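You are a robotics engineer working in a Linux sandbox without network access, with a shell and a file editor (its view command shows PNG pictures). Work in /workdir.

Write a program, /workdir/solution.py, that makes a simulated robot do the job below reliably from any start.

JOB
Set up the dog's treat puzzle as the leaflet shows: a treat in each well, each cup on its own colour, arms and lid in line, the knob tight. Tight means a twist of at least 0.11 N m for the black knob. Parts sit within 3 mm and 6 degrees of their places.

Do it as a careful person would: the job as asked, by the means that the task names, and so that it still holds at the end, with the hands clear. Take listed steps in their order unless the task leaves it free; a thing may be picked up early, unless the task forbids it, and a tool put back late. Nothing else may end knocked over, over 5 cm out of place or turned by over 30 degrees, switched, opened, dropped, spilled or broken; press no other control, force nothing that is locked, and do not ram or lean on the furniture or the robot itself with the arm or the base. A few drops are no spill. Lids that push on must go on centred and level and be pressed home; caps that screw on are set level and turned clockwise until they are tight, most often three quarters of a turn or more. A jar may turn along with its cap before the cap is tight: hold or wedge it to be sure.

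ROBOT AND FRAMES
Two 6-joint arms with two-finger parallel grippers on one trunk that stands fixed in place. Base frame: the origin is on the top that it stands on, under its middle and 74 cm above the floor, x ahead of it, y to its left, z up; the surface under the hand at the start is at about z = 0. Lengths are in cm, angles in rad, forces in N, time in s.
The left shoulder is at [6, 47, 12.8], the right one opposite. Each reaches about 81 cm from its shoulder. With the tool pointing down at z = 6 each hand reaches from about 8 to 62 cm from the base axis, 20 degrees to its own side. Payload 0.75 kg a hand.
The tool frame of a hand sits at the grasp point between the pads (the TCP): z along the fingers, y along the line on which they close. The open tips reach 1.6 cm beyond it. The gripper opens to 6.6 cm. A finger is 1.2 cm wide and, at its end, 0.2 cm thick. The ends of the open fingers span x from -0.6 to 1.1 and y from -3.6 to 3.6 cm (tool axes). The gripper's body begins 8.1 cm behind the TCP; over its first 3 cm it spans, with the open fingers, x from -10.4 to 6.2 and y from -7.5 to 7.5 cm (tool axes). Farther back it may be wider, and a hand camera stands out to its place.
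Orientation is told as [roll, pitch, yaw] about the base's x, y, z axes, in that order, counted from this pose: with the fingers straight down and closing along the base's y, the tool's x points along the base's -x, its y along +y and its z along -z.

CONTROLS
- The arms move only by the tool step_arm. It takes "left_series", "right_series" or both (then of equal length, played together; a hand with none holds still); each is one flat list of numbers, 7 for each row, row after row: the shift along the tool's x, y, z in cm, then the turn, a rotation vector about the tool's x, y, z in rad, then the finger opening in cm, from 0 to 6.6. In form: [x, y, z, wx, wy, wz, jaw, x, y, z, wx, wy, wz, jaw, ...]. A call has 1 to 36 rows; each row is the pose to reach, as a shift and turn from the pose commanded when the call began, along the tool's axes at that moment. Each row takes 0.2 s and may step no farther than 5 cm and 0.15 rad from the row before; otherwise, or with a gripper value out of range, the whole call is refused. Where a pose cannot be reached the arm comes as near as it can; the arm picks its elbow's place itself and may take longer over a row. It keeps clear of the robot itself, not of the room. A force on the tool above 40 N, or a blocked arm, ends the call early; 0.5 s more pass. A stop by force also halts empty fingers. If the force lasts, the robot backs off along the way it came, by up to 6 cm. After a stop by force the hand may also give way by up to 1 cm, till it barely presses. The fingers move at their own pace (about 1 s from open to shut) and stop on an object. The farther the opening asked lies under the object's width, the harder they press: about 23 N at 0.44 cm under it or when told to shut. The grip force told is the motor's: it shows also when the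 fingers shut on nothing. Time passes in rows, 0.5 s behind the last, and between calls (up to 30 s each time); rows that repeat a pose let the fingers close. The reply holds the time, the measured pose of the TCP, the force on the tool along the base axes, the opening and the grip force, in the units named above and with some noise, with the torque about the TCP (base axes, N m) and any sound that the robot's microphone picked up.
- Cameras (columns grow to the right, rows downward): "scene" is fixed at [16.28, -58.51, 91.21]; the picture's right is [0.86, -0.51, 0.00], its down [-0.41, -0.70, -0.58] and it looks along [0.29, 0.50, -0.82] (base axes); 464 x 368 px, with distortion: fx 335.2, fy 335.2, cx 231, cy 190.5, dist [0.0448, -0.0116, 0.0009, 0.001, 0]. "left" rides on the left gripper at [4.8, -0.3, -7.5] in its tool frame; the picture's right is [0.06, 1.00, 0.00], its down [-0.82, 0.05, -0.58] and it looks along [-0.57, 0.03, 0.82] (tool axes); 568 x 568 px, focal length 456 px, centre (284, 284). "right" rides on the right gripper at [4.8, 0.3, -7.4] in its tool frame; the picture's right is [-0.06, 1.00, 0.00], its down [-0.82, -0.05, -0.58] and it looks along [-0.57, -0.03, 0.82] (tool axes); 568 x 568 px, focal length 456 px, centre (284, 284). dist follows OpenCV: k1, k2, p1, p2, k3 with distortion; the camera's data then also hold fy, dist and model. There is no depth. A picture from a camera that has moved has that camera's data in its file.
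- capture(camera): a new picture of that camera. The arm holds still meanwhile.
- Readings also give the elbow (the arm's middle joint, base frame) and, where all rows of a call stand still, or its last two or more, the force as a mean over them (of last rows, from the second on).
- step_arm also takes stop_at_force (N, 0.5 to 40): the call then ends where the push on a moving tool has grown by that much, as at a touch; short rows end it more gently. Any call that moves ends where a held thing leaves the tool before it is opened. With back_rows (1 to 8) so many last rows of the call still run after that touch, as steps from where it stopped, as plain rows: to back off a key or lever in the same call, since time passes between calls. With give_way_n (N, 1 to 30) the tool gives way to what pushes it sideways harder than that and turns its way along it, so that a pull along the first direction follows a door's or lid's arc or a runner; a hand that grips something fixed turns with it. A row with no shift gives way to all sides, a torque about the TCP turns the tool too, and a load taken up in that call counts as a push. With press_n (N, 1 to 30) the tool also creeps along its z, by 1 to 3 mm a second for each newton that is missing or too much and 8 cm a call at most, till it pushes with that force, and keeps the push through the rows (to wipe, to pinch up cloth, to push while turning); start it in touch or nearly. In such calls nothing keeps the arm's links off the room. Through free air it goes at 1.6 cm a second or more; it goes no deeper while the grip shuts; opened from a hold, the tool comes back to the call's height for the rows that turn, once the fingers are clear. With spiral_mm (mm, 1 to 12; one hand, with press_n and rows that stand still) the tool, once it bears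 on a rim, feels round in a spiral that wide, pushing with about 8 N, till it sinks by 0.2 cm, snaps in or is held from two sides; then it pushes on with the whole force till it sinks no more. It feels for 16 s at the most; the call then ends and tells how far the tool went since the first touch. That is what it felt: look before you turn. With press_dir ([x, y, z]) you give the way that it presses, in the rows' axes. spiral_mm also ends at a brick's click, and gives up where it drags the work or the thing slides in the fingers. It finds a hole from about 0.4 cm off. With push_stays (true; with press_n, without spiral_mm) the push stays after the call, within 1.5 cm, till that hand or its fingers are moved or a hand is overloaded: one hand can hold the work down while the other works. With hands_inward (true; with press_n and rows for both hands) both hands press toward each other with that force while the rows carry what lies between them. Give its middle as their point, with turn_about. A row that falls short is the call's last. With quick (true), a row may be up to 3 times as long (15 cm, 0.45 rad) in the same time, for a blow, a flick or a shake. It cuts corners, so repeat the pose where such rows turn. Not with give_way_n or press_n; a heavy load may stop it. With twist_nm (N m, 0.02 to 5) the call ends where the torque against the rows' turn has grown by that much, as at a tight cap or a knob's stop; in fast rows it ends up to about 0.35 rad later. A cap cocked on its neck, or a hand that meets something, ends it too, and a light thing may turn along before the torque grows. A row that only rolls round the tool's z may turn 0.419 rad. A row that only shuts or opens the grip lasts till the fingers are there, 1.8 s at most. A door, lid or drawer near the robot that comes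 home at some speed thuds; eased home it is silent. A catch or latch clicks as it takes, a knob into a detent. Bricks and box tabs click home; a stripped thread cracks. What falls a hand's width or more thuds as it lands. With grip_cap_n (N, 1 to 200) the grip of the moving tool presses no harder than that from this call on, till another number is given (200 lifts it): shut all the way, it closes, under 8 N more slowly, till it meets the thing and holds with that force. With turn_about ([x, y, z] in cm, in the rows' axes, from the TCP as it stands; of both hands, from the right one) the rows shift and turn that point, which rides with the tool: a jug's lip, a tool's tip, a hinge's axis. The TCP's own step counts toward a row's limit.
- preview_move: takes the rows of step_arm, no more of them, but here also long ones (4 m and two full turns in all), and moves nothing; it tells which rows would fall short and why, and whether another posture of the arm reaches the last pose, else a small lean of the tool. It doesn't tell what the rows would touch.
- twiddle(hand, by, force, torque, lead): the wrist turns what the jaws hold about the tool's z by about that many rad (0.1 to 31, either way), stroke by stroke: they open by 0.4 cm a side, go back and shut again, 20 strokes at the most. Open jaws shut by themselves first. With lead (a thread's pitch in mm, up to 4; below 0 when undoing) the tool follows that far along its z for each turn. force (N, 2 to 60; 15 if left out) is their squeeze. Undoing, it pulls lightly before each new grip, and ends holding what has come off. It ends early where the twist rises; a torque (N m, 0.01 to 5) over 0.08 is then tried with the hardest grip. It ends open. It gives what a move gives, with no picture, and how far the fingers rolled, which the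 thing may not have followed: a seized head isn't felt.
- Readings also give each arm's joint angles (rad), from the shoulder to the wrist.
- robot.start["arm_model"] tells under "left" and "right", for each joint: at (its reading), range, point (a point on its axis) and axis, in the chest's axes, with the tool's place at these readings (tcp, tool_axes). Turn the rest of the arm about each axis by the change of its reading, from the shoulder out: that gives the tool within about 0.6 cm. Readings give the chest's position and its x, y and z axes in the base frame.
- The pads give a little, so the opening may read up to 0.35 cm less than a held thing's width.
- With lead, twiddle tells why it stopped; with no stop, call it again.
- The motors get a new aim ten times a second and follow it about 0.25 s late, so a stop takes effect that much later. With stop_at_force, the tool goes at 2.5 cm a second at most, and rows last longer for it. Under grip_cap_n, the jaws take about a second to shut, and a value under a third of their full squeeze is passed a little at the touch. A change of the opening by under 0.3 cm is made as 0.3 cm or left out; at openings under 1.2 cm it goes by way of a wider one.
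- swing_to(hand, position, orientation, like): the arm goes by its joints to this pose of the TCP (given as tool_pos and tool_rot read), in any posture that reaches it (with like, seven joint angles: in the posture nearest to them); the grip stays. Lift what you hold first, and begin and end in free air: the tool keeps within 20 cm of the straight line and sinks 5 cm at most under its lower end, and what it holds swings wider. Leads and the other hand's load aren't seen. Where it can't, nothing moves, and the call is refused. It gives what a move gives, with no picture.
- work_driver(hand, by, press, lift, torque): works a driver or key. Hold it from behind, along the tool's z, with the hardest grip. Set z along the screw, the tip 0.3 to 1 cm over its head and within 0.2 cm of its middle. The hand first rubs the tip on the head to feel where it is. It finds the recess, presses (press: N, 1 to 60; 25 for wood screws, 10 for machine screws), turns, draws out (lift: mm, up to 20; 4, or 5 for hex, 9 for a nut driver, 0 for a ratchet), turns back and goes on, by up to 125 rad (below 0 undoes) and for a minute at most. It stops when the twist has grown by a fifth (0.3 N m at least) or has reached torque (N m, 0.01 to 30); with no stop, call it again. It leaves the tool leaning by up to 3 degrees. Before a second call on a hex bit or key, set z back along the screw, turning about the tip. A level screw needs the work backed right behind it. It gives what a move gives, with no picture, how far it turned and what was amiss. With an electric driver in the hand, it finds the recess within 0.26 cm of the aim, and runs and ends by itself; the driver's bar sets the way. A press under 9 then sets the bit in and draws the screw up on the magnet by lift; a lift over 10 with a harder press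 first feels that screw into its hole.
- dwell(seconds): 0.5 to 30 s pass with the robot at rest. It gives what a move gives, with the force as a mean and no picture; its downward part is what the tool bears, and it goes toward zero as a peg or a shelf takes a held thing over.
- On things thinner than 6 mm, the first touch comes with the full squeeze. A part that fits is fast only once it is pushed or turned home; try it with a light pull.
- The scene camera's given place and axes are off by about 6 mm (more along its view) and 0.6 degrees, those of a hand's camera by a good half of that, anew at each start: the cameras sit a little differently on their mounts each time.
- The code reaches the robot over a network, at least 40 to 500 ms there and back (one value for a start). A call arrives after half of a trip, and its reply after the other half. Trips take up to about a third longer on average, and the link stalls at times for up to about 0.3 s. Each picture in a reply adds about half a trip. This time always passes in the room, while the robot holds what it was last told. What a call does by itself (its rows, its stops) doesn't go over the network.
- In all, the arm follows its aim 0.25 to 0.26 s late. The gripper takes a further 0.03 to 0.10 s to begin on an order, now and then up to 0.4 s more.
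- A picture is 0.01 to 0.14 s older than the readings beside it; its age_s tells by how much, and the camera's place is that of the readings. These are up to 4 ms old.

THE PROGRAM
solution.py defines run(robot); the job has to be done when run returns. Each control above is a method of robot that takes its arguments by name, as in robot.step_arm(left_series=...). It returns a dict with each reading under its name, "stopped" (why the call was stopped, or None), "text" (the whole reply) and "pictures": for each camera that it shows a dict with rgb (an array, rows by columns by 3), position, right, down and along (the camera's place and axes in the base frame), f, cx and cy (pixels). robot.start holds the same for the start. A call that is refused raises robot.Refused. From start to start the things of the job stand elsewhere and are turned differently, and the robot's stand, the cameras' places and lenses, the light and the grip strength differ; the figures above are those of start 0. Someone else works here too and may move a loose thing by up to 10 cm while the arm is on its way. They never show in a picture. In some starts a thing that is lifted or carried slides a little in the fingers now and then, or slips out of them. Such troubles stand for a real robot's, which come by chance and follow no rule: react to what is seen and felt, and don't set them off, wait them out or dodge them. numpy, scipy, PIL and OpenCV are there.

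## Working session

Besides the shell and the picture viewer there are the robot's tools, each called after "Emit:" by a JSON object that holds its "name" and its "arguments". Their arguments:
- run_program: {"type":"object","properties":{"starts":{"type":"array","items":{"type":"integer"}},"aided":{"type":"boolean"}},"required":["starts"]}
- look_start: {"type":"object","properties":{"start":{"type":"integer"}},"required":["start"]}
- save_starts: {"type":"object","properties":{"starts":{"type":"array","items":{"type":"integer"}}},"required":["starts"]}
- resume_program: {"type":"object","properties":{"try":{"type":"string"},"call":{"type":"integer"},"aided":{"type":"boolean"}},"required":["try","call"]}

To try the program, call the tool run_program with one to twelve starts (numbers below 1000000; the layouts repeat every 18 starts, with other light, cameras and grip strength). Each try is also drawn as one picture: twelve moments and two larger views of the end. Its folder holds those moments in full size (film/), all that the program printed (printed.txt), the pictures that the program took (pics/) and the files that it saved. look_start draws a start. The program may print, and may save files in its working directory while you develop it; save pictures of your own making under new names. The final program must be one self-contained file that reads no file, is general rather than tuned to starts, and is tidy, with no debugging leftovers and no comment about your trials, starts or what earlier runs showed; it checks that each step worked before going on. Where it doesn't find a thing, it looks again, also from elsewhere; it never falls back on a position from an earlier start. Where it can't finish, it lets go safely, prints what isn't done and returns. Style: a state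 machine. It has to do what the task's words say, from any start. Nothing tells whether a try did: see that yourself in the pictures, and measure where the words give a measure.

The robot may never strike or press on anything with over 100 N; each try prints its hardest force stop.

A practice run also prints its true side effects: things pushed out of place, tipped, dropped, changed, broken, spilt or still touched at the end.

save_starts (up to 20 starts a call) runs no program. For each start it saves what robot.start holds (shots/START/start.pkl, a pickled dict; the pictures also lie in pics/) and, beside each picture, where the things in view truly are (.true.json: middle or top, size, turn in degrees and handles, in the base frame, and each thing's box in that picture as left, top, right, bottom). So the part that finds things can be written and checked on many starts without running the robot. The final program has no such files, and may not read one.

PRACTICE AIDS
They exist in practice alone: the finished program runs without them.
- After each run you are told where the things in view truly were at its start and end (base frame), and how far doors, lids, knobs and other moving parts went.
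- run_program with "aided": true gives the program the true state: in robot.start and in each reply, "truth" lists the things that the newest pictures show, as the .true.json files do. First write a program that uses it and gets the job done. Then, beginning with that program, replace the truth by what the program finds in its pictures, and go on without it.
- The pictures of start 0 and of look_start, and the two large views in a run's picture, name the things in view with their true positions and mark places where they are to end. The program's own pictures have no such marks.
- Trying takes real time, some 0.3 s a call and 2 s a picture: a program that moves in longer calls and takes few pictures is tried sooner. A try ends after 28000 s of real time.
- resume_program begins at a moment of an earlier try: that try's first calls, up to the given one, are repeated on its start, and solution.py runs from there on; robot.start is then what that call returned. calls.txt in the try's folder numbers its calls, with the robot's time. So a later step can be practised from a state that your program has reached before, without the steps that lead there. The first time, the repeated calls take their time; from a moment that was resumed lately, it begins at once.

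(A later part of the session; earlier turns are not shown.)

```bash
cd /workdir; cat src/f_scene.py src/g_rig.py
```

```text
# ---------------------------------------------------------------- the scene

@dataclass(eq=False)
class Part:
    name: str
    pose: tuple         # in the base frame while loose, in the tool's while held, in the board's once placed
    shape: Shape


class Scene:
    """What is known of the table and of the things on it."""

    CELLS = np.stack(np.meshgrid(np.arange(8.0, 86.0), np.arange(-75.0, 76.0), [0.0], indexing="ij"), -1)[:, :, 0]
    ROBOT = np.vstack([circle(radius, z, x, y, 24) for x, y, radius, top in
                       ((0, 0, 5, 40), (4, 47, 7, 14), (4, -47, 7, 14)) for z in range(2, top, 3)])

    def __init__(self, calibration):
        self.calibration = calibration
        self.loose, self.placed = [], {}
        self.bare, self.pale, self.filled = np.zeros((3, *self.CELLS.shape[:2]))
        self.walls = self.ROBOT

    @property
    def board(self):
        return self.calibration.board

    def on_board(self, but=None):
        return [(POST, self.board)] + [(part.shape, compose(self.board, part.pose))
                                       for part in self.placed.values() if part is not but]

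    def lying(self, but=None):
        return [(part.shape, part.pose) for part in self.loose if part is not but]

    def obstacles(self, but=None):
        things = [(BOARD, self.board)] + self.on_board(but) + self.lying(but)
        return np.vstack([self.walls] + [apply(pose, shape.top) for shape, pose in things])

    @staticmethod
    def hidden(view, things, margin=3):
        mask = view.hidden.copy()
        for shape, pose in things:
            body = apply(pose, shape.hull)
            if ((body - view.camera[0]) @ view.camera[1][:, 2]).max() > 1.0:
                view.cover(body, margin, mask)
        return mask

    def seat(self, step):
        x, y, z = step.seat
        if step.carrier in self.placed:
            carrier = self.placed[step.carrier].pose
            x, y = carrier[0][:2] + rz(wrap(heading(carrier[1]), np.pi))[:2, :2] @ [x, y]
        return compose(self.board, upright(x, y, z))

    def turns(self):
        """How the arms and the lid on the post are turned against the board, from the lowest up."""
        return {step: wrap(heading(part.pose[1]), np.pi) for step, part in self.placed.items() if not part.shape.is_round}

    def turn_layer(self, layer, yaw):
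        """Notes the turn of an arm or the lid on the post; treats ride along."""
        turn = np.zeros(3), rz(wrap(yaw - heading(self.placed[layer].pose[1]), np.pi))
        for step, part in self.placed.items():
            if layer in (step, step.carrier):
                part.pose = compose(turn, part.pose)

    def clutter(self, view, shape, z, but=None):
        """Mask of what may hide a part that stands at a height, or be taken for it."""
        things = [(other, pose) for other, pose in self.on_board(but) if pose[0][2] + other.height > z + 0.5]
        mask = self.hidden(view, things, 2)
        if shape.colour in SPOTS:
            view.cover(apply(self.board, circle(SPOT_RADIUS, BOARD_TOP, *SPOTS[shape.colour])), 2, mask)
        return mask

    def sight(self, view, name):
        """Fits of the loose parts of a kind that a picture shows on the table or in the tray."""
        hidden = self.hidden(view, [(BOARD, self.board)] + self.on_board(), 1)
        shape = SHAPES[name]
        for fit in find_parts(view, name, TRAY_TOP * (name == "treat"), hidden):
            table = share_around(view, "table", shape, fit.pose, hidden)
            if name == "treat":
                if share_around(view, "orange", shape, fit.pose, hidden) < 0.4:
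                    yield fit
            elif table > 0.45:
                yield fit

    def sight_strays(self, view, name):
        """Fits of the loose parts of a kind, however they may have fallen on table, board or topmost layer."""
        supports = [(BOARD, self.board)] + [(shape, pose) for shape, pose in self.on_board() if not shape.is_round][-1:]

        def ground(point):
            return max([0.2] + [pose[0][2] + shape.height for shape, pose in supports
                                if part_gap(point[None] + 20 * UP, shape, pose) < 0.0])

        for z in [0.2] + [pose[0][2] + shape.height for shape, pose in supports]:
            hidden = self.clutter(view, SHAPES[name], z)
            for fit in find_parts(view, name, z, hidden, has_fallen=True):
                is_known = any(norm(there[0] - fit.pose[0]) < 2.2 for _, there in self.on_board())
                is_near = norm(fit.pose[0] - view.camera[0]) < 50 and 8 < fit.pose[0][0] < 70
                if is_near and ground(fit.pose[0]) == z and standout(view, fit, hidden) > 0.6 and not is_known:
                    yield fit

    def sightings(self, view, names, strays=False):
        """The loose parts in a picture, each with how well it is seen."""
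        return [(fit.match * fit.seen / norm(fit.pose[0] - view.camera[0]), Part(name, fit.pose, fit.shape))
                for name in names for fit in (self.sight_strays if strays else self.sight)(view, name)]

    def adopt(self, sightings):
        """Of several sightings of one part the best counts; False if there is none."""
        found = []
        for _, part in sorted(sightings, key=lambda sighting: -sighting[0]):
            same = [other for other in found if other.name == part.name
                    and (part.name != "treat" or norm(other.pose[0] - part.pose[0]) < 2.2)]
            if not same and norm(self.walls - part.pose[0], axis=1).min() > 2.0:
                found.append(part)
        names = {part.name for part in found}
        self.loose = [part for part in self.loose if part.name not in names] + found
        return bool(found)

    def map_table(self, view):
        uv = view.project(self.CELLS)
        near = norm(self.CELLS - view.camera[0], axis=-1) < 75
        seen = near & view.shows(uv, self.hidden(view, [(BOARD, self.board)] + self.on_board() + self.lying()))
        self.filled += seen
        self.bare += seen * (sample(view.masks["table"], uv) > 0.5)
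        self.pale += seen * (sample(view.masks["pale"], uv) > 0.5)

    def distance_to(self, points):
        gaps = self.CELLS[:, :, None, :2] - np.asarray(points)[:, :2]
        return norm(gaps, axis=-1).min(-1, initial=99.0)

    def tray_cells(self):
        """The cells round treats that lie close to at least two others."""
        treats = np.array([part.pose[0] for part in self.loose if part.name == "treat"]).reshape(-1, 3)
        near = (norm(treats[:, None] - treats, axis=-1) < 8.0).sum(1) > 2
        return self.distance_to(treats[near]) < 6.5

    def raise_walls(self):
        """Pale things that hide the table, like leaflet, jar and wall, rise steeply from their near side."""
        covered = (self.bare < 0.3 * self.filled) & ~self.tray_cells()
        pale = ndimage.uniform_filter(1.0 * (covered & (self.pale > 0)), 5) > 0.3
        blocked = ndimage.binary_opening(ndimage.binary_closing(covered & pale, np.ones((5, 5))), np.ones((4, 4)))
        depth = np.zeros(blocked.shape)
        for i in range(1, len(depth)):
            depth[i] = np.where(blocked[i], depth[i - 1] + 1, np.where(self.filled[i] == 0, depth[i - 1], 0))
        cells, height = self.CELLS[depth > 0], np.minimum(2.0 + 3.0 * depth[depth > 0], 32.0)
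        shell = (ndimage.binary_erosion(depth > 0) == 0)[depth > 0]
        columns = [cells[shell & (height > z)] + z * UP for z in range(1, 32, 3)]
        self.walls = np.vstack([self.ROBOT, (cells + height[:, None] * UP)[height < 32]] + columns)

    def room(self, but):
        """For each cell, how far the bare table reaches round it."""
        free = (self.bare > 0.5 * self.filled) & ~self.tray_cells()
        for shape, pose in [(BOARD, self.board)] + self.lying(but):
            free &= self.distance_to(apply(pose, shape.top)) > 1.2
        return ndimage.distance_transform_edt(np.pad(free, 1))[1:-1, 1:-1]


# ---------------------------------------------------------------- planning

TILTS = (0.0, 0.12, 0.24, 0.36, 0.48, 0.6, -0.15, -0.3)
RIGHTING_TILTS = (-0.3, -0.45, -0.6)                # a tipped part is taken at one of these,
RIGHTED_TILT = 0.87                                 # and set down at this
TRAVEL_HEIGHT = 18.0
LOAD_HEIGHTS = (5.0, 8.0, 11.0, 14.5)               # of a carried part's underside


@dataclass
class Stance:
    """How a hand holds a part, and at which heading; the cost is infinite where it can't."""
    hand: Hand
    tilt: float
    along: float
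    yaw: float = 0.0
    cost: float = np.inf


def grips(hands, shape):
    return [Stance(hand, tilt, along) for hand in hands for tilt in TILTS + RIGHTING_TILTS[1:] * shape.is_tipped
            for along in (0.0, 4.5, -4.5) if abs(along) < shape.half_length]


def jaw_for(shape):
    return min(2 * shape.half_width + 1.3, FULL_OPENING)


def best_stance(grip, shape, pose, lift, obstacles, ruled_out):
    """The best heading at which a grip holds a part at a pose and can lift it clear."""
    hand, best = grip.hand, replace(grip, cost=np.inf)
    azimuth = hand.arm.azimuth(pose[0])
    yaws = azimuth + np.arange(24) * np.pi / 12 if shape.is_round else heading(pose[1]) + np.array([0.0, np.pi])
    obstacles = obstacles[norm((obstacles - pose[0])[:, :2], axis=1) < 26]
    for yaw in sorted(yaws, key=lambda yaw: abs(wrap(yaw - azimuth))):
        cost = 0.25 * abs(wrap(yaw - azimuth))
        if cost > best.cost:
            break
        tool = grip_pose(shape, pose, yaw, grip.tilt, grip.along)
        margin = min(hand.margin(tool), hand.margin(raised(tool, lift)))
        if margin < 0.025 or hand.arm.crowds_foot(tool) or any(
                name == hand.name and norm(tool[0] - other[0]) < 2 and norm(rlog(tool[1].T @ other[1])) < 0.1
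                for name, other in ruled_out):
            continue
        gap = gripper_gap(obstacles, tool, jaw_for(shape))
        cost += 6 * max(0.0, 0.2 - margin) + 0.5 * max(0.0, 2.2 - gap) ** 2
        if shape.is_tipped:
            is_backward = not shape.is_round and np.cos(yaw - heading(pose[1])) < 0.0
            cost += 3.0 + abs(grip.tilt) if grip.tilt not in RIGHTING_TILTS else 6.0 * is_backward + grip.tilt + 0.6
        if gap > 0.3 and cost < best.cost:
            best = replace(grip, yaw=yaw, cost=cost)
    return best


def best_move(picks, puts):
    """The cheapest pair of stances with the same grip: its cost and the first of the two."""
    return min(((pick.cost + put.cost + 2.5 * abs(pick.tilt) + 0.25 * abs(pick.along), pick)
                for pick, put in zip(picks, puts)), key=lambda move: move[0])


def stroke_of(grip, shape, pose, obstacles):
    """The headings from which and to which a grip can turn a part clockwise on the spot."""
    hand, azimuth = grip.hand, grip.hand.arm.azimuth(pose[0])
    obstacles = obstacles[norm((obstacles - pose[0])[:, :2], axis=1) < 26]

    def is_free(yaw):
        tool = grip_pose(shape, pose, yaw, grip.tilt, 0.0)
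        return (min(hand.margin(tool), hand.margin(raised(tool, 3.0))) > 0.04 and not hand.arm.crowds_foot(tool)
                and gripper_gap(obstacles, tool, FULL_OPENING) > 1.0)

    return [max(takewhile(is_free, azimuth + way * np.arange(0.0, 3.0, 0.1)), key=lambda yaw: way * yaw, default=azimuth)
            for way in (1, -1)]


def clearance(hand, tool, obstacles):
    """Least distance from obstacles to a hand at a pose and to what it carries."""
    free, load = gripper_gap(obstacles, tool, hand.opening), hand.load
    return min(free, part_gap(obstacles, load.shape, compose(tool, load.pose))) if load else free


def route(hand, goal, obstacles):
    """A path to a pose that passes over the puzzle and, drawn in if need be, round tall things.

    A load is carried no higher than it has to be.
    """
    arm, start = hand.arm, hand.tool
    if norm((goal[0] - start[0])[:2]) < 2.0 and norm(rlog(goal[1].T @ start[1])) < 0.15:
        return arm.path([start, goal])
    heights = np.subtract(LOAD_HEIGHTS, start[1][2] @ hand.load.pose[0]) if hand.load else [TRAVEL_HEIGHT]

    def ends_at(height):
        return [raised(pose, max(0.0, height - pose[0][2])) for pose in (start, goal)]

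    wanted, best = min(2.2, *(clearance(hand, pose, obstacles) for pose in ends_at(heights[-1]))) - 0.2, None
    for height, radius in product(heights, (90, 48, 40, 30)):
        ends = ends_at(height)
        inner = [arm.from_polar(np.minimum(arm.to_polar(pose), [9, radius, 99, 9, 9, 9, 9])) for pose in ends]
        way = [ends[0], *inner, ends[1]]
        least = min(clearance(hand, pose, obstacles) for pose in ends[:1] + arm.path(way))
        if best is None or least > best[0] + 0.1 or least > wanted:
            best = least, way
        if least > wanted:
            break
    return arm.path([start, *best[1], goal])


def viewpoint(hand, point, distance, turn=0.0, tilt=0.0):
    """A pose from which the hand's camera has a point above its fingers."""
    axes = attitude(hand.arm.azimuth(point) + turn, tilt)
    position = point - axes @ (hand.mount[0] + distance * np.array([-0.34, 0.0, 0.94]))
    return hand.arm.within_reach((position, axes), 1.5)


# ---------------------------------------------------------------- both hands at the table

class GiveUp(Exception):
    """The job can't be finished."""


class Rig:
    """Moves one hand at a time and keeps track of the board."""

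    SURVEY = (0.45, 0.0, -0.45, -0.9, -1.35)        # azimuths, counted towards the arm's own side
    BOARD_VIEWS = ((30, 0.0, -0.1), (24, 0.9, 0.1), (33, -0.9, -0.15), (22, -0.4, 0.2), (27, 0.45, -0.25),
                   (36, 0.3, 0.0), (36, -0.3, -0.2), (28, 1.4, 0.0))    # distance, turn and tilt
    CLOSE_VIEWS = ((20, 0.0, -0.1), (20, 0.8, 0.0), (20, -0.8, 0.0), (26, 0.0, -0.3))

    def __init__(self, robot):
        self.robot = robot
        self.calibration = Calibration()
        self.hands = [Hand(robot, i, name, self.calibration) for i, name in enumerate(("left", "right"))]
        self.scene = Scene(self.calibration)
        self.knows_board = False

    def obstacles(self):
        return self.scene.obstacles() if self.knows_board else self.scene.walls

    def go(self, hand, pose):
        for other in self.hands:
            if other is not hand:
                self.park(other)
        hand.travel(route(hand, pose, self.obstacles()))

    def park(self, hand):
        pose = hand.arm.outlook(0.3 * hand.arm.side, 22, 30, -0.2)
        if norm(pose[0] - hand.tool[0]) > 5:
            hand.travel(route(hand, pose, self.obstacles()))

    def nearest_first(self, point):
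        return sorted(self.hands, key=lambda hand: norm(hand.arm.shoulder - point))

    def looks(self, places):
        """Pictures from those of the places (hand, pose) that are safe to go to."""
        for hand, pose in places:
            if hand.margin(pose) > -0.03 and pose[0][2] > 14.5 and clearance(hand, pose, self.obstacles()) > 3:
                self.go(hand, pose)
                yield hand, hand.look()

    def places_round(self, point, hands):
        return [(hand, viewpoint(hand, point, *view)) for hand in hands for view in self.BOARD_VIEWS]

    def places_close_to(self, point, hands):
        return [(hand, viewpoint(hand, point + 3.0 * UP, *view)) for hand in hands for view in self.CLOSE_VIEWS]

    def places_beside_stack(self, first):
        """Poses from which a camera looks across the layers at their long sides."""
        middle, places = self.scene.board[0] + 5.0 * UP, []
        for hand in sorted(self.hands, key=lambda hand: hand is not first):
            turn = wrap(heading(self.scene.board[1]) + np.pi / 2 - hand.arm.azimuth(middle), np.pi)
            for distance, more, tilt in ((23, 0.0, 0.15), (24, -0.6 * np.sign(turn), 0.2), (27, 0.3 * np.sign(turn), 0.1)):
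                places.append((hand, viewpoint(hand, middle, distance, turn + more, tilt)))
        return places

    def places_along(self, pose):
        """Poses from which a camera looks at one end of a lying part."""
        return [(hand, viewpoint(hand, pose[0] + 2.0 * UP, 25, wrap(heading(pose[1]) - hand.arm.azimuth(pose[0]), np.pi) + more, 0.35))
                for hand in self.nearest_first(pose[0]) for more in (0.0, 0.5, -0.5, np.pi)]

    def places_anywhere(self, hands):
        return [(hand, hand.arm.outlook(azimuth * hand.arm.side, radius, z, tilt))
                for radius, z, tilt, shift in ((24, 28, -0.25, 0.0), (38, 28, -0.3, -0.22), (22, 26, -0.55, 0.2))
                for hand in hands for azimuth in np.add(self.SURVEY, shift)]

    def see_board(self, hand, view, spots=None):
        """Fits the board in a picture and learns from it; None if the picture speaks against it.

        With a list of spots, which it adds to, it also finds a board that lies elsewhere.
        """
        hidden, board = self.scene.hidden(view, self.scene.on_board()), self.scene.board

        def attempts():
            if self.knows_board:
                yield board, [0.5, 0.5, 0.3, 0.01, 0.01, 0.03], 4, 0.75
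                yield board, [0.5, 0.5, 0.3, 0.01, 0.01, 0.03], 14, 0.75
            if spots is not None:
                spots.extend(board_spots(view, hidden))
                for guess in list(guess_board(spots))[:4]:
                    yield guess, [3, 3, 1.5, 0.1, 0.1, 0.2], 28, 0.8

        for guess, spread, reach, least_match in attempts():
            fit = fit_shape(view, BOARD, guess, spread, reach, pivot=view.tool[0], hidden=hidden)
            if fit.match > least_match and fit.seen > (0.03 if guess is board else 0.3):
                if self.calibration.update(hand, view, fit, self.knows_board):
                    self.knows_board = True
                    return fit
            if guess is board and fit.seen < 0.06:
                return replace(fit, information=np.zeros((6, 6)))
        return None

    def find_board(self, hands):
        spots = []
        places = self.places_round(self.scene.board[0], hands) * self.knows_board + self.places_anywhere(hands)
        for hand, view in self.looks(places):
            fit = self.see_board(hand, view, spots)
            if fit and fit.slack(10.0) < 0.05:
                return view
        raise GiveUp("the board can't be found")
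```

```bash
cd /workdir; sed -n 1,330p src/h_job.py
```

```text
# ---------------------------------------------------------------- the job

class Job(Rig):
    """The state machine: each state is a method that returns the next one."""

    TRIES = 8           # setbacks in one step
    PATIENCE = 200      # states in one step
    TIGHT = 0.17        # N m over the twist of the freely turning knob
    ASKEW = 0.07        # rad by which board, arms and lid may differ
    COMB = 5.2          # this far from the post the layers are squeezed into line
    RIM_GAP = 0.4       # the fingertips stay this far over a well

    def __init__(self, robot):
        super().__init__(robot)
        self.steps = leaflet()
        self.knob = next(step for step in self.steps if step.name == "knob")
        self.task = self.step = self.part = self.stance = self.spot = self.origin = self.stroke = self.lost_at = None
        self.setbacks = self.effort = self.fumbles = 0
        self.ruled_out, self.pictures, self.free_twists = [], [], []
        self.is_tight = False

    @property
    def hand(self):
        return self.stance.hand

    def run(self):
        state = self.survey
        while state:
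            self.effort += 1
            try:
                if self.setbacks > self.TRIES or self.effort > self.PATIENCE:
                    raise GiveUp("this step keeps failing")
                state = state()
            except (Setback, self.robot.Refused) as trouble:
                print(trouble)
                self.setbacks += 1
                state = self.recover
            except GiveUp as reason:
                print(reason)
                state = self.give_up()

    # getting to know the table

    def survey(self):
        for hand in self.hands:
            self.park(hand)
        self.pictures = []
        for hand in self.hands:
            pictures = []
            for azimuth in self.SURVEY:
                self.go(hand, hand.arm.outlook(azimuth * hand.arm.side, 22, 30, -0.2))
                pictures.append(hand.snap())
            if not hand.learn_camera(pictures):
                raise Setback(f"the {hand.name} camera doesn't show its fingers well")
            self.pictures += [(hand, picture) for picture in pictures]
            for picture in pictures:
                self.see_board(hand, hand.view(picture), [])
        return self.calibrate

    def calibrate(self):
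        if not self.knows_board:
            self.find_board(self.hands)
        for hand in reversed(self.hands):
            good = 0
            for place in self.BOARD_VIEWS:
                for _, view in self.looks([(hand, viewpoint(hand, self.scene.board[0], *place))]):
                    good += self.see_board(hand, view, []) is not None
                if good == 5:
                    break
            if good < 3:
                self.find_board([hand])
                raise Setback(f"the {hand.name} hand has seen too little of the board")
        return self.take_stock

    def take_stock(self):
        views = [hand.view(picture) for hand, picture in self.pictures]
        sightings = [sighting for view in views for sighting in self.scene.sightings(view, SHAPES)]
        self.scene.adopt(sightings)
        for view in views:
            self.scene.map_table(view)
        self.scene.raise_walls()
        self.scene.loose = []
        self.scene.adopt(sightings)
        return self.next_step

    # choosing what to do

    def next_step(self):
        placed, turns = self.scene.placed, self.scene.turns()
        is_askew = np.ptp([0.0, *turns.values()]) > self.ASKEW * (1 if self.is_tight else 2)
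        tasks = [(layer, self.square) for layer in turns if is_askew]
        tasks += [(self.knob, self.reach_knob)] * (self.knob in placed and not self.is_tight)
        tasks += [(step, self.locate) for step in self.steps if step not in placed] + [(None, self.review)]
        if tasks[0] != self.task:
            self.task, self.setbacks, self.effort, self.ruled_out = tasks[0], 0, 0, []
        self.step, state = self.task
        self.part = placed.get(self.step, self.part)
        return state

    def candidates(self):
        return [part for part in self.scene.loose if part.name == self.step.name]

    def search(self, places):
        for hand, view in self.looks(places):
            self.see_board(hand, view, [])
            if self.scene.adopt(self.scene.sightings(view, [self.step.name], strays=True)):
                break

    def locate(self):
        """Looks for the step's part, first where it was last known to be."""
        lost_at, self.lost_at = self.lost_at, None
        board, hands = self.scene.board[0], self.nearest_first(self.origin[0]) if self.origin else self.hands
        if lost_at is not None:
            hands = self.nearest_first(lost_at)
            self.search(self.places_round(lost_at, hands[:1])[:5])
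        if not self.candidates():
            self.search(self.places_anywhere(hands[:1]) + self.places_round(board, self.nearest_first(board)[:1])
                        + self.places_anywhere(hands[1:]))
        if not self.candidates():
            raise GiveUp(f"no {self.step.name} can be found")
        for part in self.candidates():
            if part.shape.ends and not part.shape.is_round:
                self.search(self.places_along(part.pose))
        return self.plan

    def goal(self):
        """Where the step's part is to be let go, and the height from which it has to go straight down."""
        shape, seat = SHAPES[self.step.name], self.scene.seat(self.step)
        lowest = self.step.rim + self.RIM_GAP + shape.bite - shape.height
        return raised(seat, max(0.0, lowest - seat[0][2])), self.step.entry

    def target(self):
        return (self.spot, 1.0) if self.spot else self.goal()

    def stances(self, pose, entry, obstacles, among=None):
        shape = self.part.shape
        return [best_stance(grip, shape, pose, entry + 0.8 - pose[0][2], obstacles, self.ruled_out)
                for grip in among or grips(self.hands, shape)]

    def seatings(self, obstacles):
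        """The stances at the goal; a part goes onto the post only if it is held by its middle."""
        return [replace(put, cost=np.inf) if put.along else put for put in self.stances(*self.goal(), obstacles)]

    def resting_place(self, picks, puts, obstacles):
        """The best spot on the table to set the part down at and take it anew: (cost, pick, spot)."""
        shape, room = self.part.shape, self.scene.room(self.part)
        picks = [pick for pick in picks if pick.cost < np.inf]
        shoulders = [[stance.hand.arm.shoulder for stance in stances if stance.cost < np.inf] for stances in (picks, puts)]
        best, spots = (np.inf, None, None), []
        if not all(shoulders):
            return best
        for i, j in np.argwhere(room[::2, ::2] > shape.half_width + 1.0) * 2:
            for yaw in [0.0] if shape.is_round else np.arange(6) * np.pi / 6:
                ends = np.outer([-1, 1], rz(yaw)[:2, 0]) * (shape.half_length - shape.half_width) + [i, j]
                if ndimage.map_coordinates(room, ends.T, order=1).min() > shape.half_width + 1.0:
                    spot = upright(*self.scene.CELLS[i, j], yaw)
                    reach = max(norm(np.array(side) - spot[0], axis=1).min() for side in shoulders)
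                    spots.append((max(reach, 50.0) - 0.5 * min(room[i, j], 7.0), spot))
        for _, spot in sorted(spots, key=lambda spot: spot[0])[:40]:
            cost, pick = best_move(picks, self.stances(spot, 2.0, obstacles, picks))
            if cost < best[0]:
                cost += best_move(self.stances(spot, 2.0, obstacles), puts)[0]
                best = min(best, (cost, pick, spot), key=lambda way: way[0])
        return best

    def plan(self):
        shoulder = self.nearest_first(np.mean([part.pose[0] for part in self.candidates()], axis=0))[0].arm.shoulder
        for self.part in sorted(self.candidates(), key=lambda part: (
                part is not self.part, part.pose[0][2] < 1.5, norm(part.pose[0] - shoulder))):
            obstacles = self.scene.obstacles(but=self.part)
            picks = self.stances(self.part.pose, self.part.pose[0][2] + self.part.shape.bite + 1.2, obstacles)
            self.stance, self.spot = min(picks, key=lambda pick: pick.cost), None
            if self.stance.cost == np.inf:
                continue
            if self.part.shape.is_tipped:
                return self.approach
            puts = self.seatings(obstacles)
            if min(put.cost for put in puts) == np.inf:
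                raise GiveUp(f"no hand can bring the {self.step.name} {self.step.where}")
            cost, self.stance = best_move(picks, puts)
            if cost > 3.0:
                detour, pick, spot = self.resting_place(picks, puts, obstacles)
                if detour + 1.5 < cost:
                    cost, self.stance, self.spot = detour, pick, spot
            if cost < np.inf:
                return self.approach
        raise GiveUp(f"no hand can take the {self.step.name}")

    # taking a part

    def yaw_at(self, pose):
        """The stance's heading, made to agree with a long part at a pose."""
        return self.stance.yaw + (0.0 if self.part.shape.is_round else wrap(heading(pose[1]) - self.stance.yaw, np.pi))

    def pick_pose(self):
        pose = self.part.pose
        return grip_pose(self.part.shape, pose, self.yaw_at(pose), self.stance.tilt, self.stance.along)

    def refit(self, view, slack):
        shape, pose = self.part.shape, self.part.pose
        hidden = self.scene.clutter(view, shape, pose[0][2] + 0.8 * shape.height)
        return fit_resting(view, shape, pose, slack, hidden, may_lean=lean(pose[1]) > 0.03)

    def rule_out(self, tool):
        self.ruled_out.append((self.hand.name, tool))

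    def approach(self):
        hand, part, shape = self.hand, self.part, self.part.shape
        hand.jaw = jaw_for(shape)
        self.go(hand, backed(self.pick_pose(), shape.bite + 4.5))
        if not hand.can_reach(self.pick_pose()):
            self.rule_out(self.pick_pose())
            return self.plan
        view = hand.look()
        fit = self.refit(view, 1.0)
        if fit.match > 0.7 and fit.seen > 0.25:
            was, part.pose = part.pose, fit.pose
            turned_by = 0.0 if shape.is_round else abs(wrap(heading(part.pose[1]) - heading(was[1]), np.pi))
            return self.plan if norm(part.pose[0] - was[0]) > 1.5 or turned_by > 0.15 else self.grasp
        self.scene.loose = [other for other in self.scene.loose if other.name != part.name]
        self.scene.adopt(self.scene.sightings(view, [part.name], strays=True))
        if not self.candidates():
            self.lost_at = part.pose[0]
            self.rule_out(self.pick_pose())
            raise Setback(f"the {part.name} isn't where it was")
        self.part = min(self.candidates(), key=lambda other: norm(other.pose[0] - part.pose[0]))
        return self.plan

    def grasp(self):
        hand, part, shape = self.hand, self.part, self.part.shape
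        hand.nudge(raised(self.pick_pose(), shape.bite + 1.2), TIP)
        fit = self.refit(hand.look(), 0.4)
        if norm(fit.twist[:3]) > 0.6 or fit.match < (0.35 if norm(fit.twist[:3]) < 0.25 else 0.55):
            self.rule_out(self.pick_pose())
            raise Setback(f"the {part.name} has moved")
        part.pose = fit.pose
        hand.settle(raised(self.pick_pose(), shape.bite + 0.5), TIP, 0.2, 0.35)
        if shape.bite > 0.8:
            hand.nudge(raised(self.pick_pose(), 0.6), TIP)
        hand.settle(self.pick_pose(), TIP, 0.12, 0.15)
        hand.shut(shape.squeeze)
        if not hand.fits_round(shape):
            raise Setback(f"the fingers missed the {part.name}")
        self.origin, self.fumbles = hand.tool, 0
        lever = (shape.height - shape.bite / 2) * UP
        held = compose(invert(hand.tool), part.pose)
        axes = attitude(0.0, -np.arcsin(held[1][0, 2])).T
        self.scene.loose.remove(part)
        part.pose, hand.load = (apply(held, lever) * [1.0, 0.0, 1.0] - axes @ lever, axes), part
        hand.slide(raised(hand.tool, 2.5))
        hand.look()
        return self.carry

    # putting it in its place

    def tool_over(self, z):
        """The tool's pose with the part upright over its target, its underside at a height."""
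        pose = self.target()[0]
        return compose(upright(*pose[0][:2], z, self.yaw_at(pose)), invert(self.part.pose))

    def underside(self):
        return apply(self.hand.tool, self.part.pose[0])[2]

    def set_aside(self):
        """Chooses a spot at which the part in the hand is put down to be taken anew."""
        obstacles = self.scene.obstacles()
        self.spot = self.resting_place([replace(self.stance, cost=0.0)], self.seatings(obstacles), obstacles)[2]
        if self.spot is None:
            raise GiveUp(f"no hand can bring the {self.step.name} {self.step.where}")
        return self.carry

    def righting_pose(self):
        """The tool's pose that sets a tipped part down in the open, turned about the line of the jaws if it can be."""
        hand, part, room = self.hand, self.part, self.scene.room(self.part)
        tilt = RIGHTED_TILT if self.stance.tilt in RIGHTING_TILTS else 0.0
        lowest = np.vstack([apply(part.pose, part.shape.hull), LOW_CORNERS]) @ attitude(0.0, tilt)[2]
        obstacles, ways = self.scene.obstacles(), []
        for (i, j), side in product(np.argwhere(room[::3, ::3] > part.shape.half_width + 1.5) * 3, (-1, 1)):
            spot = self.scene.CELLS[i, j]
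            tool = spot + (0.2 - lowest.min()) * UP, attitude(hand.arm.azimuth(spot) + side * np.pi / 2, tilt)
            reach = norm((spot - hand.arm.shoulder)[:2])
            if 30 < reach < 52 and hand.margin(tool) > 0.1:
                space = min(room[i, j], 8.0) + 0.5 * min(norm(self.scene.walls - spot, axis=1).min(), 20.0)
                ways.append((0.1 * norm(spot - hand.tool[0]) - space, tool))
        for _, tool in sorted(ways, key=lambda way: way[0]):
            next_grips = [(tool[0], attitude(heading(tool[1]) + turn, RIGHTING_TILTS[1])) for turn in (0.0, np.pi)]
            if min(gripper_gap(obstacles, pose, FULL_OPENING) for pose in [tool, backed(tool, 5.0), *next_grips]) > 2.0:
                return tool
        raise GiveUp(f"there is no room to stand the {part.name} up")

    def stand_up(self):
        """Sets a tipped part down so that it falls on its next face, and looks how it came to rest."""
        hand, tool = self.hand, self.righting_pose()
        self.go(hand, raised(tool, 4.0))
        hand.settle(raised(tool, 0.6), TIP, 1.0, 0.4)
        hand.nudge(tool, TIP, touching=True)
        hand.open(jaw_for(self.part.shape))
        hand.load, self.lost_at = None, apply(hand.tool, TIP) * [1.0, 1.0, 0.0]
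        hand.slide(raised(backed(hand.tool, 4.0), 3.0))
        return self.locate

    def carry(self):
        if self.part.shape.is_tipped:
            return self.stand_up
        hand, (pose, entry), obstacles = self.hand, self.target(), self.scene.obstacles()
        [put] = self.stances(pose, entry, obstacles, [self.stance])
        if put.cost == np.inf:
            return self.set_aside
        self.stance = put
        self.go(hand, self.tool_over(entry + 4.5))
        if not hand.can_reach(self.tool_over(pose[0][2])):
            self.rule_out(self.tool_over(pose[0][2]))
            return self.carry
        view = hand.look()
        if not self.spot:
            fit = self.see_board(hand, view)
            if fit is None or fit.slack(10.0) > 0.1:
                view = self.find_board([hand])
            self.see_layers(view)
            if norm(self.target()[0][0] - pose[0]) > 1.0:
                return self.carry
            if norm(hand.miss(self.tool_over(entry + 4.5), self.part.pose[0])) > 4.0:
                self.go(hand, self.tool_over(entry + 4.5))
        return self.lower

    def lower(self):
        hand, entry = self.hand, self.target()[1]
        hand.nudge(self.tool_over(entry + 1.3), self.part.pose[0])
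        view = hand.look()
        if not self.spot:
```

```bash
cd /workdir; sed -n 331,640p src/h_job.py
```

```text
            if not self.see_board(hand, view):
                raise Setback("the board isn't where it was")
            self.see_layers(view)
        tolerance = 0.3 if self.spot else 0.12 if self.step.rim else 0.08
        hand.settle(self.tool_over(entry + 0.45), self.part.pose[0], tolerance, 0.25)
        return self.insert

    def sink(self, z, slack):
        """Lowers the part's underside to a height; False if something holds it up."""
        for push in (0.0, 0.3, 0.5):
            if self.underside() < z + slack:
                break
            if push == 0.5 and self.target()[1] == POST_TOP and self.underside() > z + 0.5:
                self.hand.feel_for_hole()
            if self.underside() > z + slack:
                self.hand.nudge(self.tool_over(z - push), self.part.pose[0], touching=True)
        return self.underside() < z + slack

    def insert(self):
        (bottom, entry), hand = self.target(), self.hand
        bottom = bottom[0][2]
        is_down = all(self.sink(z, 0.45) for z in entry - np.array([0.8, 2.2, 3.7, 5.2, 6.7]) if z > bottom + 0.6)
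        if is_down and self.step.rim and not self.spot:
            bottom = max(self.step.seat[2], self.underside() - tip_level(hand.tool) + self.step.rim + self.RIM_GAP)
            is_down = self.sink(bottom, 0.25)
            hand.settle(self.tool_over(bottom), self.part.pose[0], 0.25, 0.2)
        elif is_down:
            is_down = self.sink(bottom - 0.1, 0.25) or self.underside() < bottom + min(0.4, 0.6 * (entry - bottom))
        if not is_down:
            hand.slide(self.tool_over(entry + 1.0))
            raise Setback(f"the {self.part.name} doesn't go down")
        return self.release

    def release(self):
        hand, part = self.hand, self.part
        pose = compose(hand.tool, part.pose)
        hand.open(jaw_for(part.shape) - 0.6 * (self.step.rim > 0))
        hand.load = None
        part.pose = upright(*pose[0][:2], 0.0 if self.spot else self.step.seat[2], heading(pose[1]))
        hand.slide(raised(hand.tool, max(part.shape.bite + 6.0, self.target()[1] + 3 - pose[0][2])))
        if self.spot:
            self.scene.loose.append(part)
            return self.plan
        part.pose = compose(invert(self.scene.board), part.pose)
        self.scene.placed[self.step] = part
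        return self.check

    # turning things on the post

    def post_grip(self, yaw):
        """The tool's pose round the step's part on the post."""
        pose = compose(self.scene.board, upright(0.0, 0.0, self.part.pose[0][2] + 0.2))
        return grip_pose(self.part.shape, pose, yaw, self.stance.tilt, 0.0)

    def swing_round(self, yaw):
        """Turns the hand about the post to a heading."""
        was, self.stance.yaw = self.stance.yaw, yaw
        if self.stance.tilt == 0.0:
            self.hand.roll(was - yaw)
        else:
            yaws = np.linspace(was, yaw, 2 + int(abs(yaw - was) / 0.08))[1:]
            self.hand.travel([self.post_grip(yaw) for yaw in yaws], touching=self.hand.jaw == 0.0)

    def hover_over_post(self, pose, opening):
        self.hand.jaw = opening
        self.go(self.hand, raised(pose, KNOB_LOOSE + SHAPES["knob"].height + 1.5 - tip_level(pose)))

    def look_at_post(self):
        view = self.hand.look()
        if not self.see_board(self.hand, view):
            self.hand.slide(raised(self.hand.tool, 4.0))
            self.find_board([self.hand])
            raise Setback("the board isn't where it was")
        return view

    def reach_knob(self):
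        """Brings that hand over the knob which can turn it in the longest strokes."""
        shape, pose = self.part.shape, compose(self.scene.board, self.part.pose)
        obstacles = self.scene.obstacles(but=self.part)
        strokes = [(grip, stroke_of(grip, shape, pose, obstacles)) for grip in grips(self.hands, shape)]
        self.stance, self.stroke = max(strokes, key=lambda way: (
            np.ptp(way[1]) / (1 + 5 * abs(way[0].tilt)) - 0.001 * norm(way[0].hand.arm.shoulder - pose[0])))
        if np.ptp(self.stroke) < 0.3:
            raise GiveUp("no hand can turn the knob")
        self.stance.yaw = self.stroke[0]
        self.hover_over_post(self.post_grip(self.stance.yaw), 5.4)
        return self.grip_knob

    def grip_knob(self):
        hand, knob = self.hand, self.part
        fit = self.inspect(self.step, self.look_at_post())
        if fit.match < 0.6:
            raise Setback("the knob isn't seen on the post")
        knob.pose = upright(0.0, 0.0, np.clip(fit.pose[0][2], KNOB_HOME, KNOB_LOOSE))
        hand.settle(self.post_grip(self.stance.yaw), TIP * [0.0, 0.0, 0.5], 0.1, 0.3)
        hand.shut(18.0 + 4.0 * self.setbacks)
        if not hand.fits_round(knob.shape):
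            raise Setback("the fingers missed the knob")
        if knob.pose[0][2] > KNOB_LOOSE - 0.12:
            hand.nudge(raised(hand.tool, -0.3), TIP, touching=True)
        return self.turn_knob

    def turn_knob(self):
        """One stroke; near its home the knob is turned bit by bit, feeling the twist."""
        hand, (start, end) = self.hand, self.stroke
        is_high = self.part.pose[0][2] > KNOB_HOME + 0.35
        excess = strained = 0.0
        while self.stance.yaw > end and not self.is_tight:
            stride = 2.0 if is_high else 0.5 if excess < 0.07 else 0.2
            self.swing_round(max(end, self.stance.yaw - stride))
            if is_high:
                self.free_twists.append(hand.twist)
                continue
            free = np.median(self.free_twists or [0.1])
            excess = hand.twist - free
            self.is_tight = excess > self.TIGHT and hand.feel_twist() - free > self.TIGHT
            strained += stride * (excess > 0.1)
            if strained > 1.5 and not self.is_tight:
                raise Setback("the fingers slip on the knob")
        hand.open(5.4)
        if self.is_tight:
            hand.slide(raised(hand.tool, 5.0))
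            return self.see_stack
        self.swing_round(start)
        return self.grip_knob

    def square(self):
        """Combs the layers into line: the fingers go down beside the post, slide out to one end and shut."""
        shape, turns = self.part.shape, np.unwrap(list(self.scene.turns().values()), period=np.pi)
        if np.ptp(turns) > 0.85:
            raise GiveUp("the arms stand too far apart for the fingers")
        was = wrap((turns.min() + turns.max()) / 2, np.pi)
        goal = was - np.clip(was, -0.5, 0.5)
        for layer in self.scene.turns():
            self.scene.turn_layer(layer, goal)
        start, end = (compose(self.scene.board, upright(0.0, 0.0, self.step.seat[2] + 0.9, yaw)) for yaw in (was, goal))
        obstacles = self.scene.obstacles()
        combs = [best_stance(replace(grip, along=along), shape, end, 8.0, obstacles, self.ruled_out)
                 for grip in grips(self.hands, shape) if not grip.along for along in (self.COMB, -self.COMB)]
        combs = [comb for comb in combs if comb.cost < np.inf and all(
            comb.hand.margin(grip_pose(shape, raised(start, z), comb.yaw + was - goal, comb.tilt, 0.0)) > 0.0 for z in (0, 8))]
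        if not combs:
            raise GiveUp("no hand can turn the arms")
        self.stance = comb = min(combs, key=lambda comb: comb.cost + 2.5 * abs(comb.tilt))
        hand, turn = self.hand, was - goal

        def grip(share, along):
            middle = compose(self.scene.board, upright(0.0, 0.0, end[0][2]))
            return grip_pose(shape, middle, comb.yaw + share * turn, comb.tilt, along)

        self.hover_over_post(grip(1.0, 0.0), FULL_OPENING)
        self.look_at_post()
        hand.settle(raised(grip(1.0, 0.0), hand.tool[0][2] - grip(1.0, 0.0)[0][2] - 1.0), TIP, 0.2, 0.4)
        hand.slide(grip(1.0, 0.0), 0.8)
        hand.travel([grip(share, 0.0) for share in np.linspace(1.0, 0.0, 2 + int(abs(turn) / 0.05))]
                    + [grip(0.0, along) for along in np.linspace(0.0, comb.along, 10)])
        hand.settle(grip(0.0, comb.along), TIP, 0.1, 0.3)
        hand.shut(6.0)
        hand.open(FULL_OPENING)
        hand.slide(raised(hand.tool, TRAVEL_HEIGHT - hand.tool[0][2]))
        return self.see_stack

    # making sure

    def inspect(self, step, view):
        """Fits a placed part in a picture."""
        part = self.scene.placed[step]
        shape, pose = part.shape, compose(self.scene.board, part.pose)
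        above = [(other, there) for other, there in self.scene.on_board(but=part)
                 if other is POST and step is not self.knob or there[0][2] > pose[0][2] + 0.8 * shape.height]
        hidden = self.scene.clutter(view, shape, 0.0, part) if shape.colour in SPOTS else self.scene.hidden(view, above)
        if part.name == "treat":
            return fit_sunk_treat(view, self.scene.seat(step), hidden)
        if shape.is_round:
            return fit_shape(view, shape, pose, [0.3, 0.3, 0.15, 0.003, 0.003, 0.003], 14, hidden=hidden)
        best = None
        for turn in sorted(np.arange(-16, 16) * np.pi / 32, key=abs):
            guess = compose(self.scene.seat(step), (np.zeros(3), part.pose[1] @ rz(turn)))
            fit = fit_shape(view, shape, guess, [0.05, 0.05, 0.05, 0.003, 0.003, 0.1], 9, hidden=hidden)
            best = fit if best is None or fit.match > best.match + 0.1 and fit.seen > 0.12 else best
            if best.match > 0.75 or best.seen < 0.12:
                break
        return best

    def see_layers(self, view):
        """Notes how the arms and the lid on the post are turned; gives those that were seen."""
        seen = set()
        for layer in reversed(self.scene.turns()):
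            fit = self.inspect(layer, view)
            if fit.seen > 0.12 and fit.match > 0.65 and fit.information[5, 5] > 1 / 0.005 ** 2:
                self.scene.turn_layer(layer, heading(fit.pose[1]) - heading(self.scene.board[1]))
                seen.add(layer)
        return seen

    def see_stack(self):
        """Looks at the layers from the side until the turn of each is known."""
        unseen = set(self.scene.turns())
        for hand, view in self.looks(self.places_beside_stack(self.hand)):
            if self.see_board(hand, view, []):
                unseen -= self.see_layers(view)
            if not unseen:
                return self.next_step
        turns = self.scene.turns()
        for layer, above in reversed(list(zip(turns, list(turns)[1:]))):
            if layer in unseen:
                self.scene.turn_layer(layer, self.scene.turns()[above])
        raise Setback("the arms and the lid can't be made out")

    def confirm(self, step, views):
        """Makes sure that a placed part is in its seat; if not, it counts as loose or lost."""
        part = self.scene.placed[step]
        for hand, view in views:
            if not self.see_board(hand, view, []):
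                continue
            self.see_layers(view)
            fit, seat = self.inspect(step, view), self.scene.seat(step)
            if fit.seen > 0.15 and fit.match > 0.6:
                off = fit.pose[0] - seat[0]
                if part.shape.is_round:
                    part.pose = upright(*apply(invert(self.scene.board), fit.pose[0])[:2], step.seat[2])
                if norm(off[:2]) < (0.45 if part.name == "treat" else 0.23) and off[2] < 0.35:
                    return
                part.pose = compose(self.scene.board, part.pose)
                self.scene.loose.append(part)
                break
        else:
            self.lost_at = self.scene.seat(step)[0]
        self.part = self.scene.placed.pop(step)
        raise Setback(f"the {step.name} doesn't sit {step.where}")

    def check(self):
        places = self.places_close_to(self.scene.seat(self.step)[0], [self.hand])
        self.confirm(self.step, chain([(self.hand, self.hand.look())], self.looks(places)))
        return self.next_step

    def review(self):
        """A last look at the cups and the layers."""
        for step in self.steps:
            if "cup" in step.name:
                seat = self.scene.seat(step)[0]
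                self.confirm(step, self.looks(self.places_close_to(seat, self.nearest_first(seat))))
        self.see_stack()
        return self.finish if self.next_step() == self.review else self.next_step

    def finish(self):
        for hand in self.hands:
            self.park(hand)
        print("The puzzle is set up.")

    # when things go wrong

    def recover(self):
        if self.task is None:
            return self.survey
        if self.stance is None:
            return self.next_step
        hand = self.hand
        hand.pause()
        load, below = hand.load, hand.tool[0] * [1.0, 1.0, 0.0]
        if load and hand.fits_round(load.shape):
            self.fumbles += 1
            return self.set_aside if self.fumbles > 1 else self.carry
        hand.let_go()
        hand.slide(raised(hand.tool, max(0.0, TRAVEL_HEIGHT - hand.tool[0][2])))
        if load and norm((self.scene.seat(self.step)[0] - below)[:2]) < 2.0:
            load.pose, self.scene.placed[self.step] = upright(*self.step.seat), load
            return self.check
        if load:
            self.lost_at = below
        return self.next_step

    def put_back(self, hand):
        if hand.load:
            self.go(hand, raised(self.origin, 4.0))
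            hand.slide(raised(self.origin, 0.2))

    def give_up(self):
        """Puts back what is in the hand, clears the table and tells what is left to do."""
        for hand in sorted(self.hands, key=lambda hand: hand.jaw):
            for action in (self.put_back, Hand.let_go, self.park):
                try:
                    action(hand)
                except (Setback, self.robot.Refused) as trouble:
                    print(trouble)
        left = [f"{step.name} {step.where}" for step in self.steps if step not in self.scene.placed]
        left += ["knob tight"] * (not self.is_tight)
        print("Not done:", "; ".join(left) or "arms and lid in line")


def run(robot):
    Job(robot).run()
```

```bash
cd /workdir; mkdir -p old; cp -r src old/src_v6; python3 dev/build.py; cat dev/build.py; cat dev/sum.sh; cat dev/chaos.py; ls runs | tail -20
```

```text
2176 lines
import sys,re,glob
src=''.join(open(f).read() for f in sorted(glob.glob('/workdir/src/[a-z]_*.py')))
if 'final' not in sys.argv:
    job=src[src.index('class Job'):]
    states=sorted(set(re.findall(r'(?:return|else|state =) self\.(\w+)(?![\w(.\[])',job))&set(re.findall(r'def (\w+)\(self\)',job)))
    states=sorted(set(states)|{'square','reach_knob','review','locate','finish'})
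    opt=dict(a.split('=') for a in sys.argv[1:] if '=' in a)
    res=[(a.split(':')[0],int(a.split(':')[1])) for a in sys.argv[1:] if ':' in a]
    extra=open('/workdir/dev/'+opt['extra']).read() if 'extra' in opt else ''
    src+='\n_STATES = %r\n_RESUME = %r\n_STOP = %r\n_AT = %r\n_EXTRA = %r\n'%(states,res,opt.get('stop','').split(','),opt.get('at'),extra)+open('/workdir/dev/hooks.py').read()
open('/workdir/solution.py','w').write(src)
compile(src,'s','exec'); print(len(src.split('\n')),'lines')
#!/bin/bash
# sum.sh RUN [from to]: drops, sightings and setbacks
awk -v a=${2:-0} -v b=${3:-99999} '$1>=a && $1<=b' /workdir/runs/$1/log.txt | grep "DROP [a-z]* .*row\|PRINT\|adopt\|STAND_UP\|SET_ASIDE\|SQUARE\|TEXT\|Traceback\|Error" | grep -v "PRINT DROP\|heard: thud$" | cut -c1-${4:-170}
# practice only: lets parts go on the way, to try the recovery
_dropped = set(); _rng = []
_carry0 = Job.carry
def _carry(j):
    if not _rng: _rng.append(np.random.default_rng(int(abs(j.calibration.state[-3]) * 1e4) % 100000))
    rng = _rng[0]
    if j.step in _dropped or j.spot or j.part.shape.is_tipped: return _carry0(j)
    _dropped.add(j.step)
    if rng.random() > (0.25 if j.step.name == 'treat' else 0.5): return _carry0(j)
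    hand, (pose, entry), obstacles = j.hand, j.target(), j.scene.obstacles()
    [put] = j.stances(pose, entry, obstacles, [j.stance])
    if put.cost == np.inf: return _carry0(j)
    j.stance = put
    for other in j.hands:
        if other is not hand: j.park(other)
    path = route(hand, j.tool_over(entry + 4.5), obstacles)
    n = int(rng.integers(2, max(3, len(path) - 1)))
    hand.travel(path[:n])
    tilt = rng.choice([0.0, 0.6, 0.8]) if j.part.shape.is_round and j.step.name != 'spacer' else 0.0
    if tilt:
        there = raised(hand.tool, 1.5)[0], attitude(heading(hand.tool[1]), j.stance.tilt + tilt)
        if clearance(hand, there, obstacles) > 1.5 and hand.margin(there) > 0.05: hand.slide(there)
        else: tilt = 0.0
    _log('DROP', j.step.name, j.step.where, 'row %d of %d' % (n, len(path)), 'tilt', tilt, 'from', compose(hand.tool, j.part.pose)[0])
    hand.jaw = 6.6; hand.send([hand.command] * 4)
    raise Setback('DROP ' + j.step.name)
_carry.__name__ = 'carry'; Job.carry = _carry
024_start14
024_start15
024_start17
024_start2
024_start4
024_start7
024_start8
024_start9
025_start14
026_start1
027_start10
028_start7
029_start0
029_start1
029_start11
029_start14
029_start16
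029_start3
029_start5
029_start6
```

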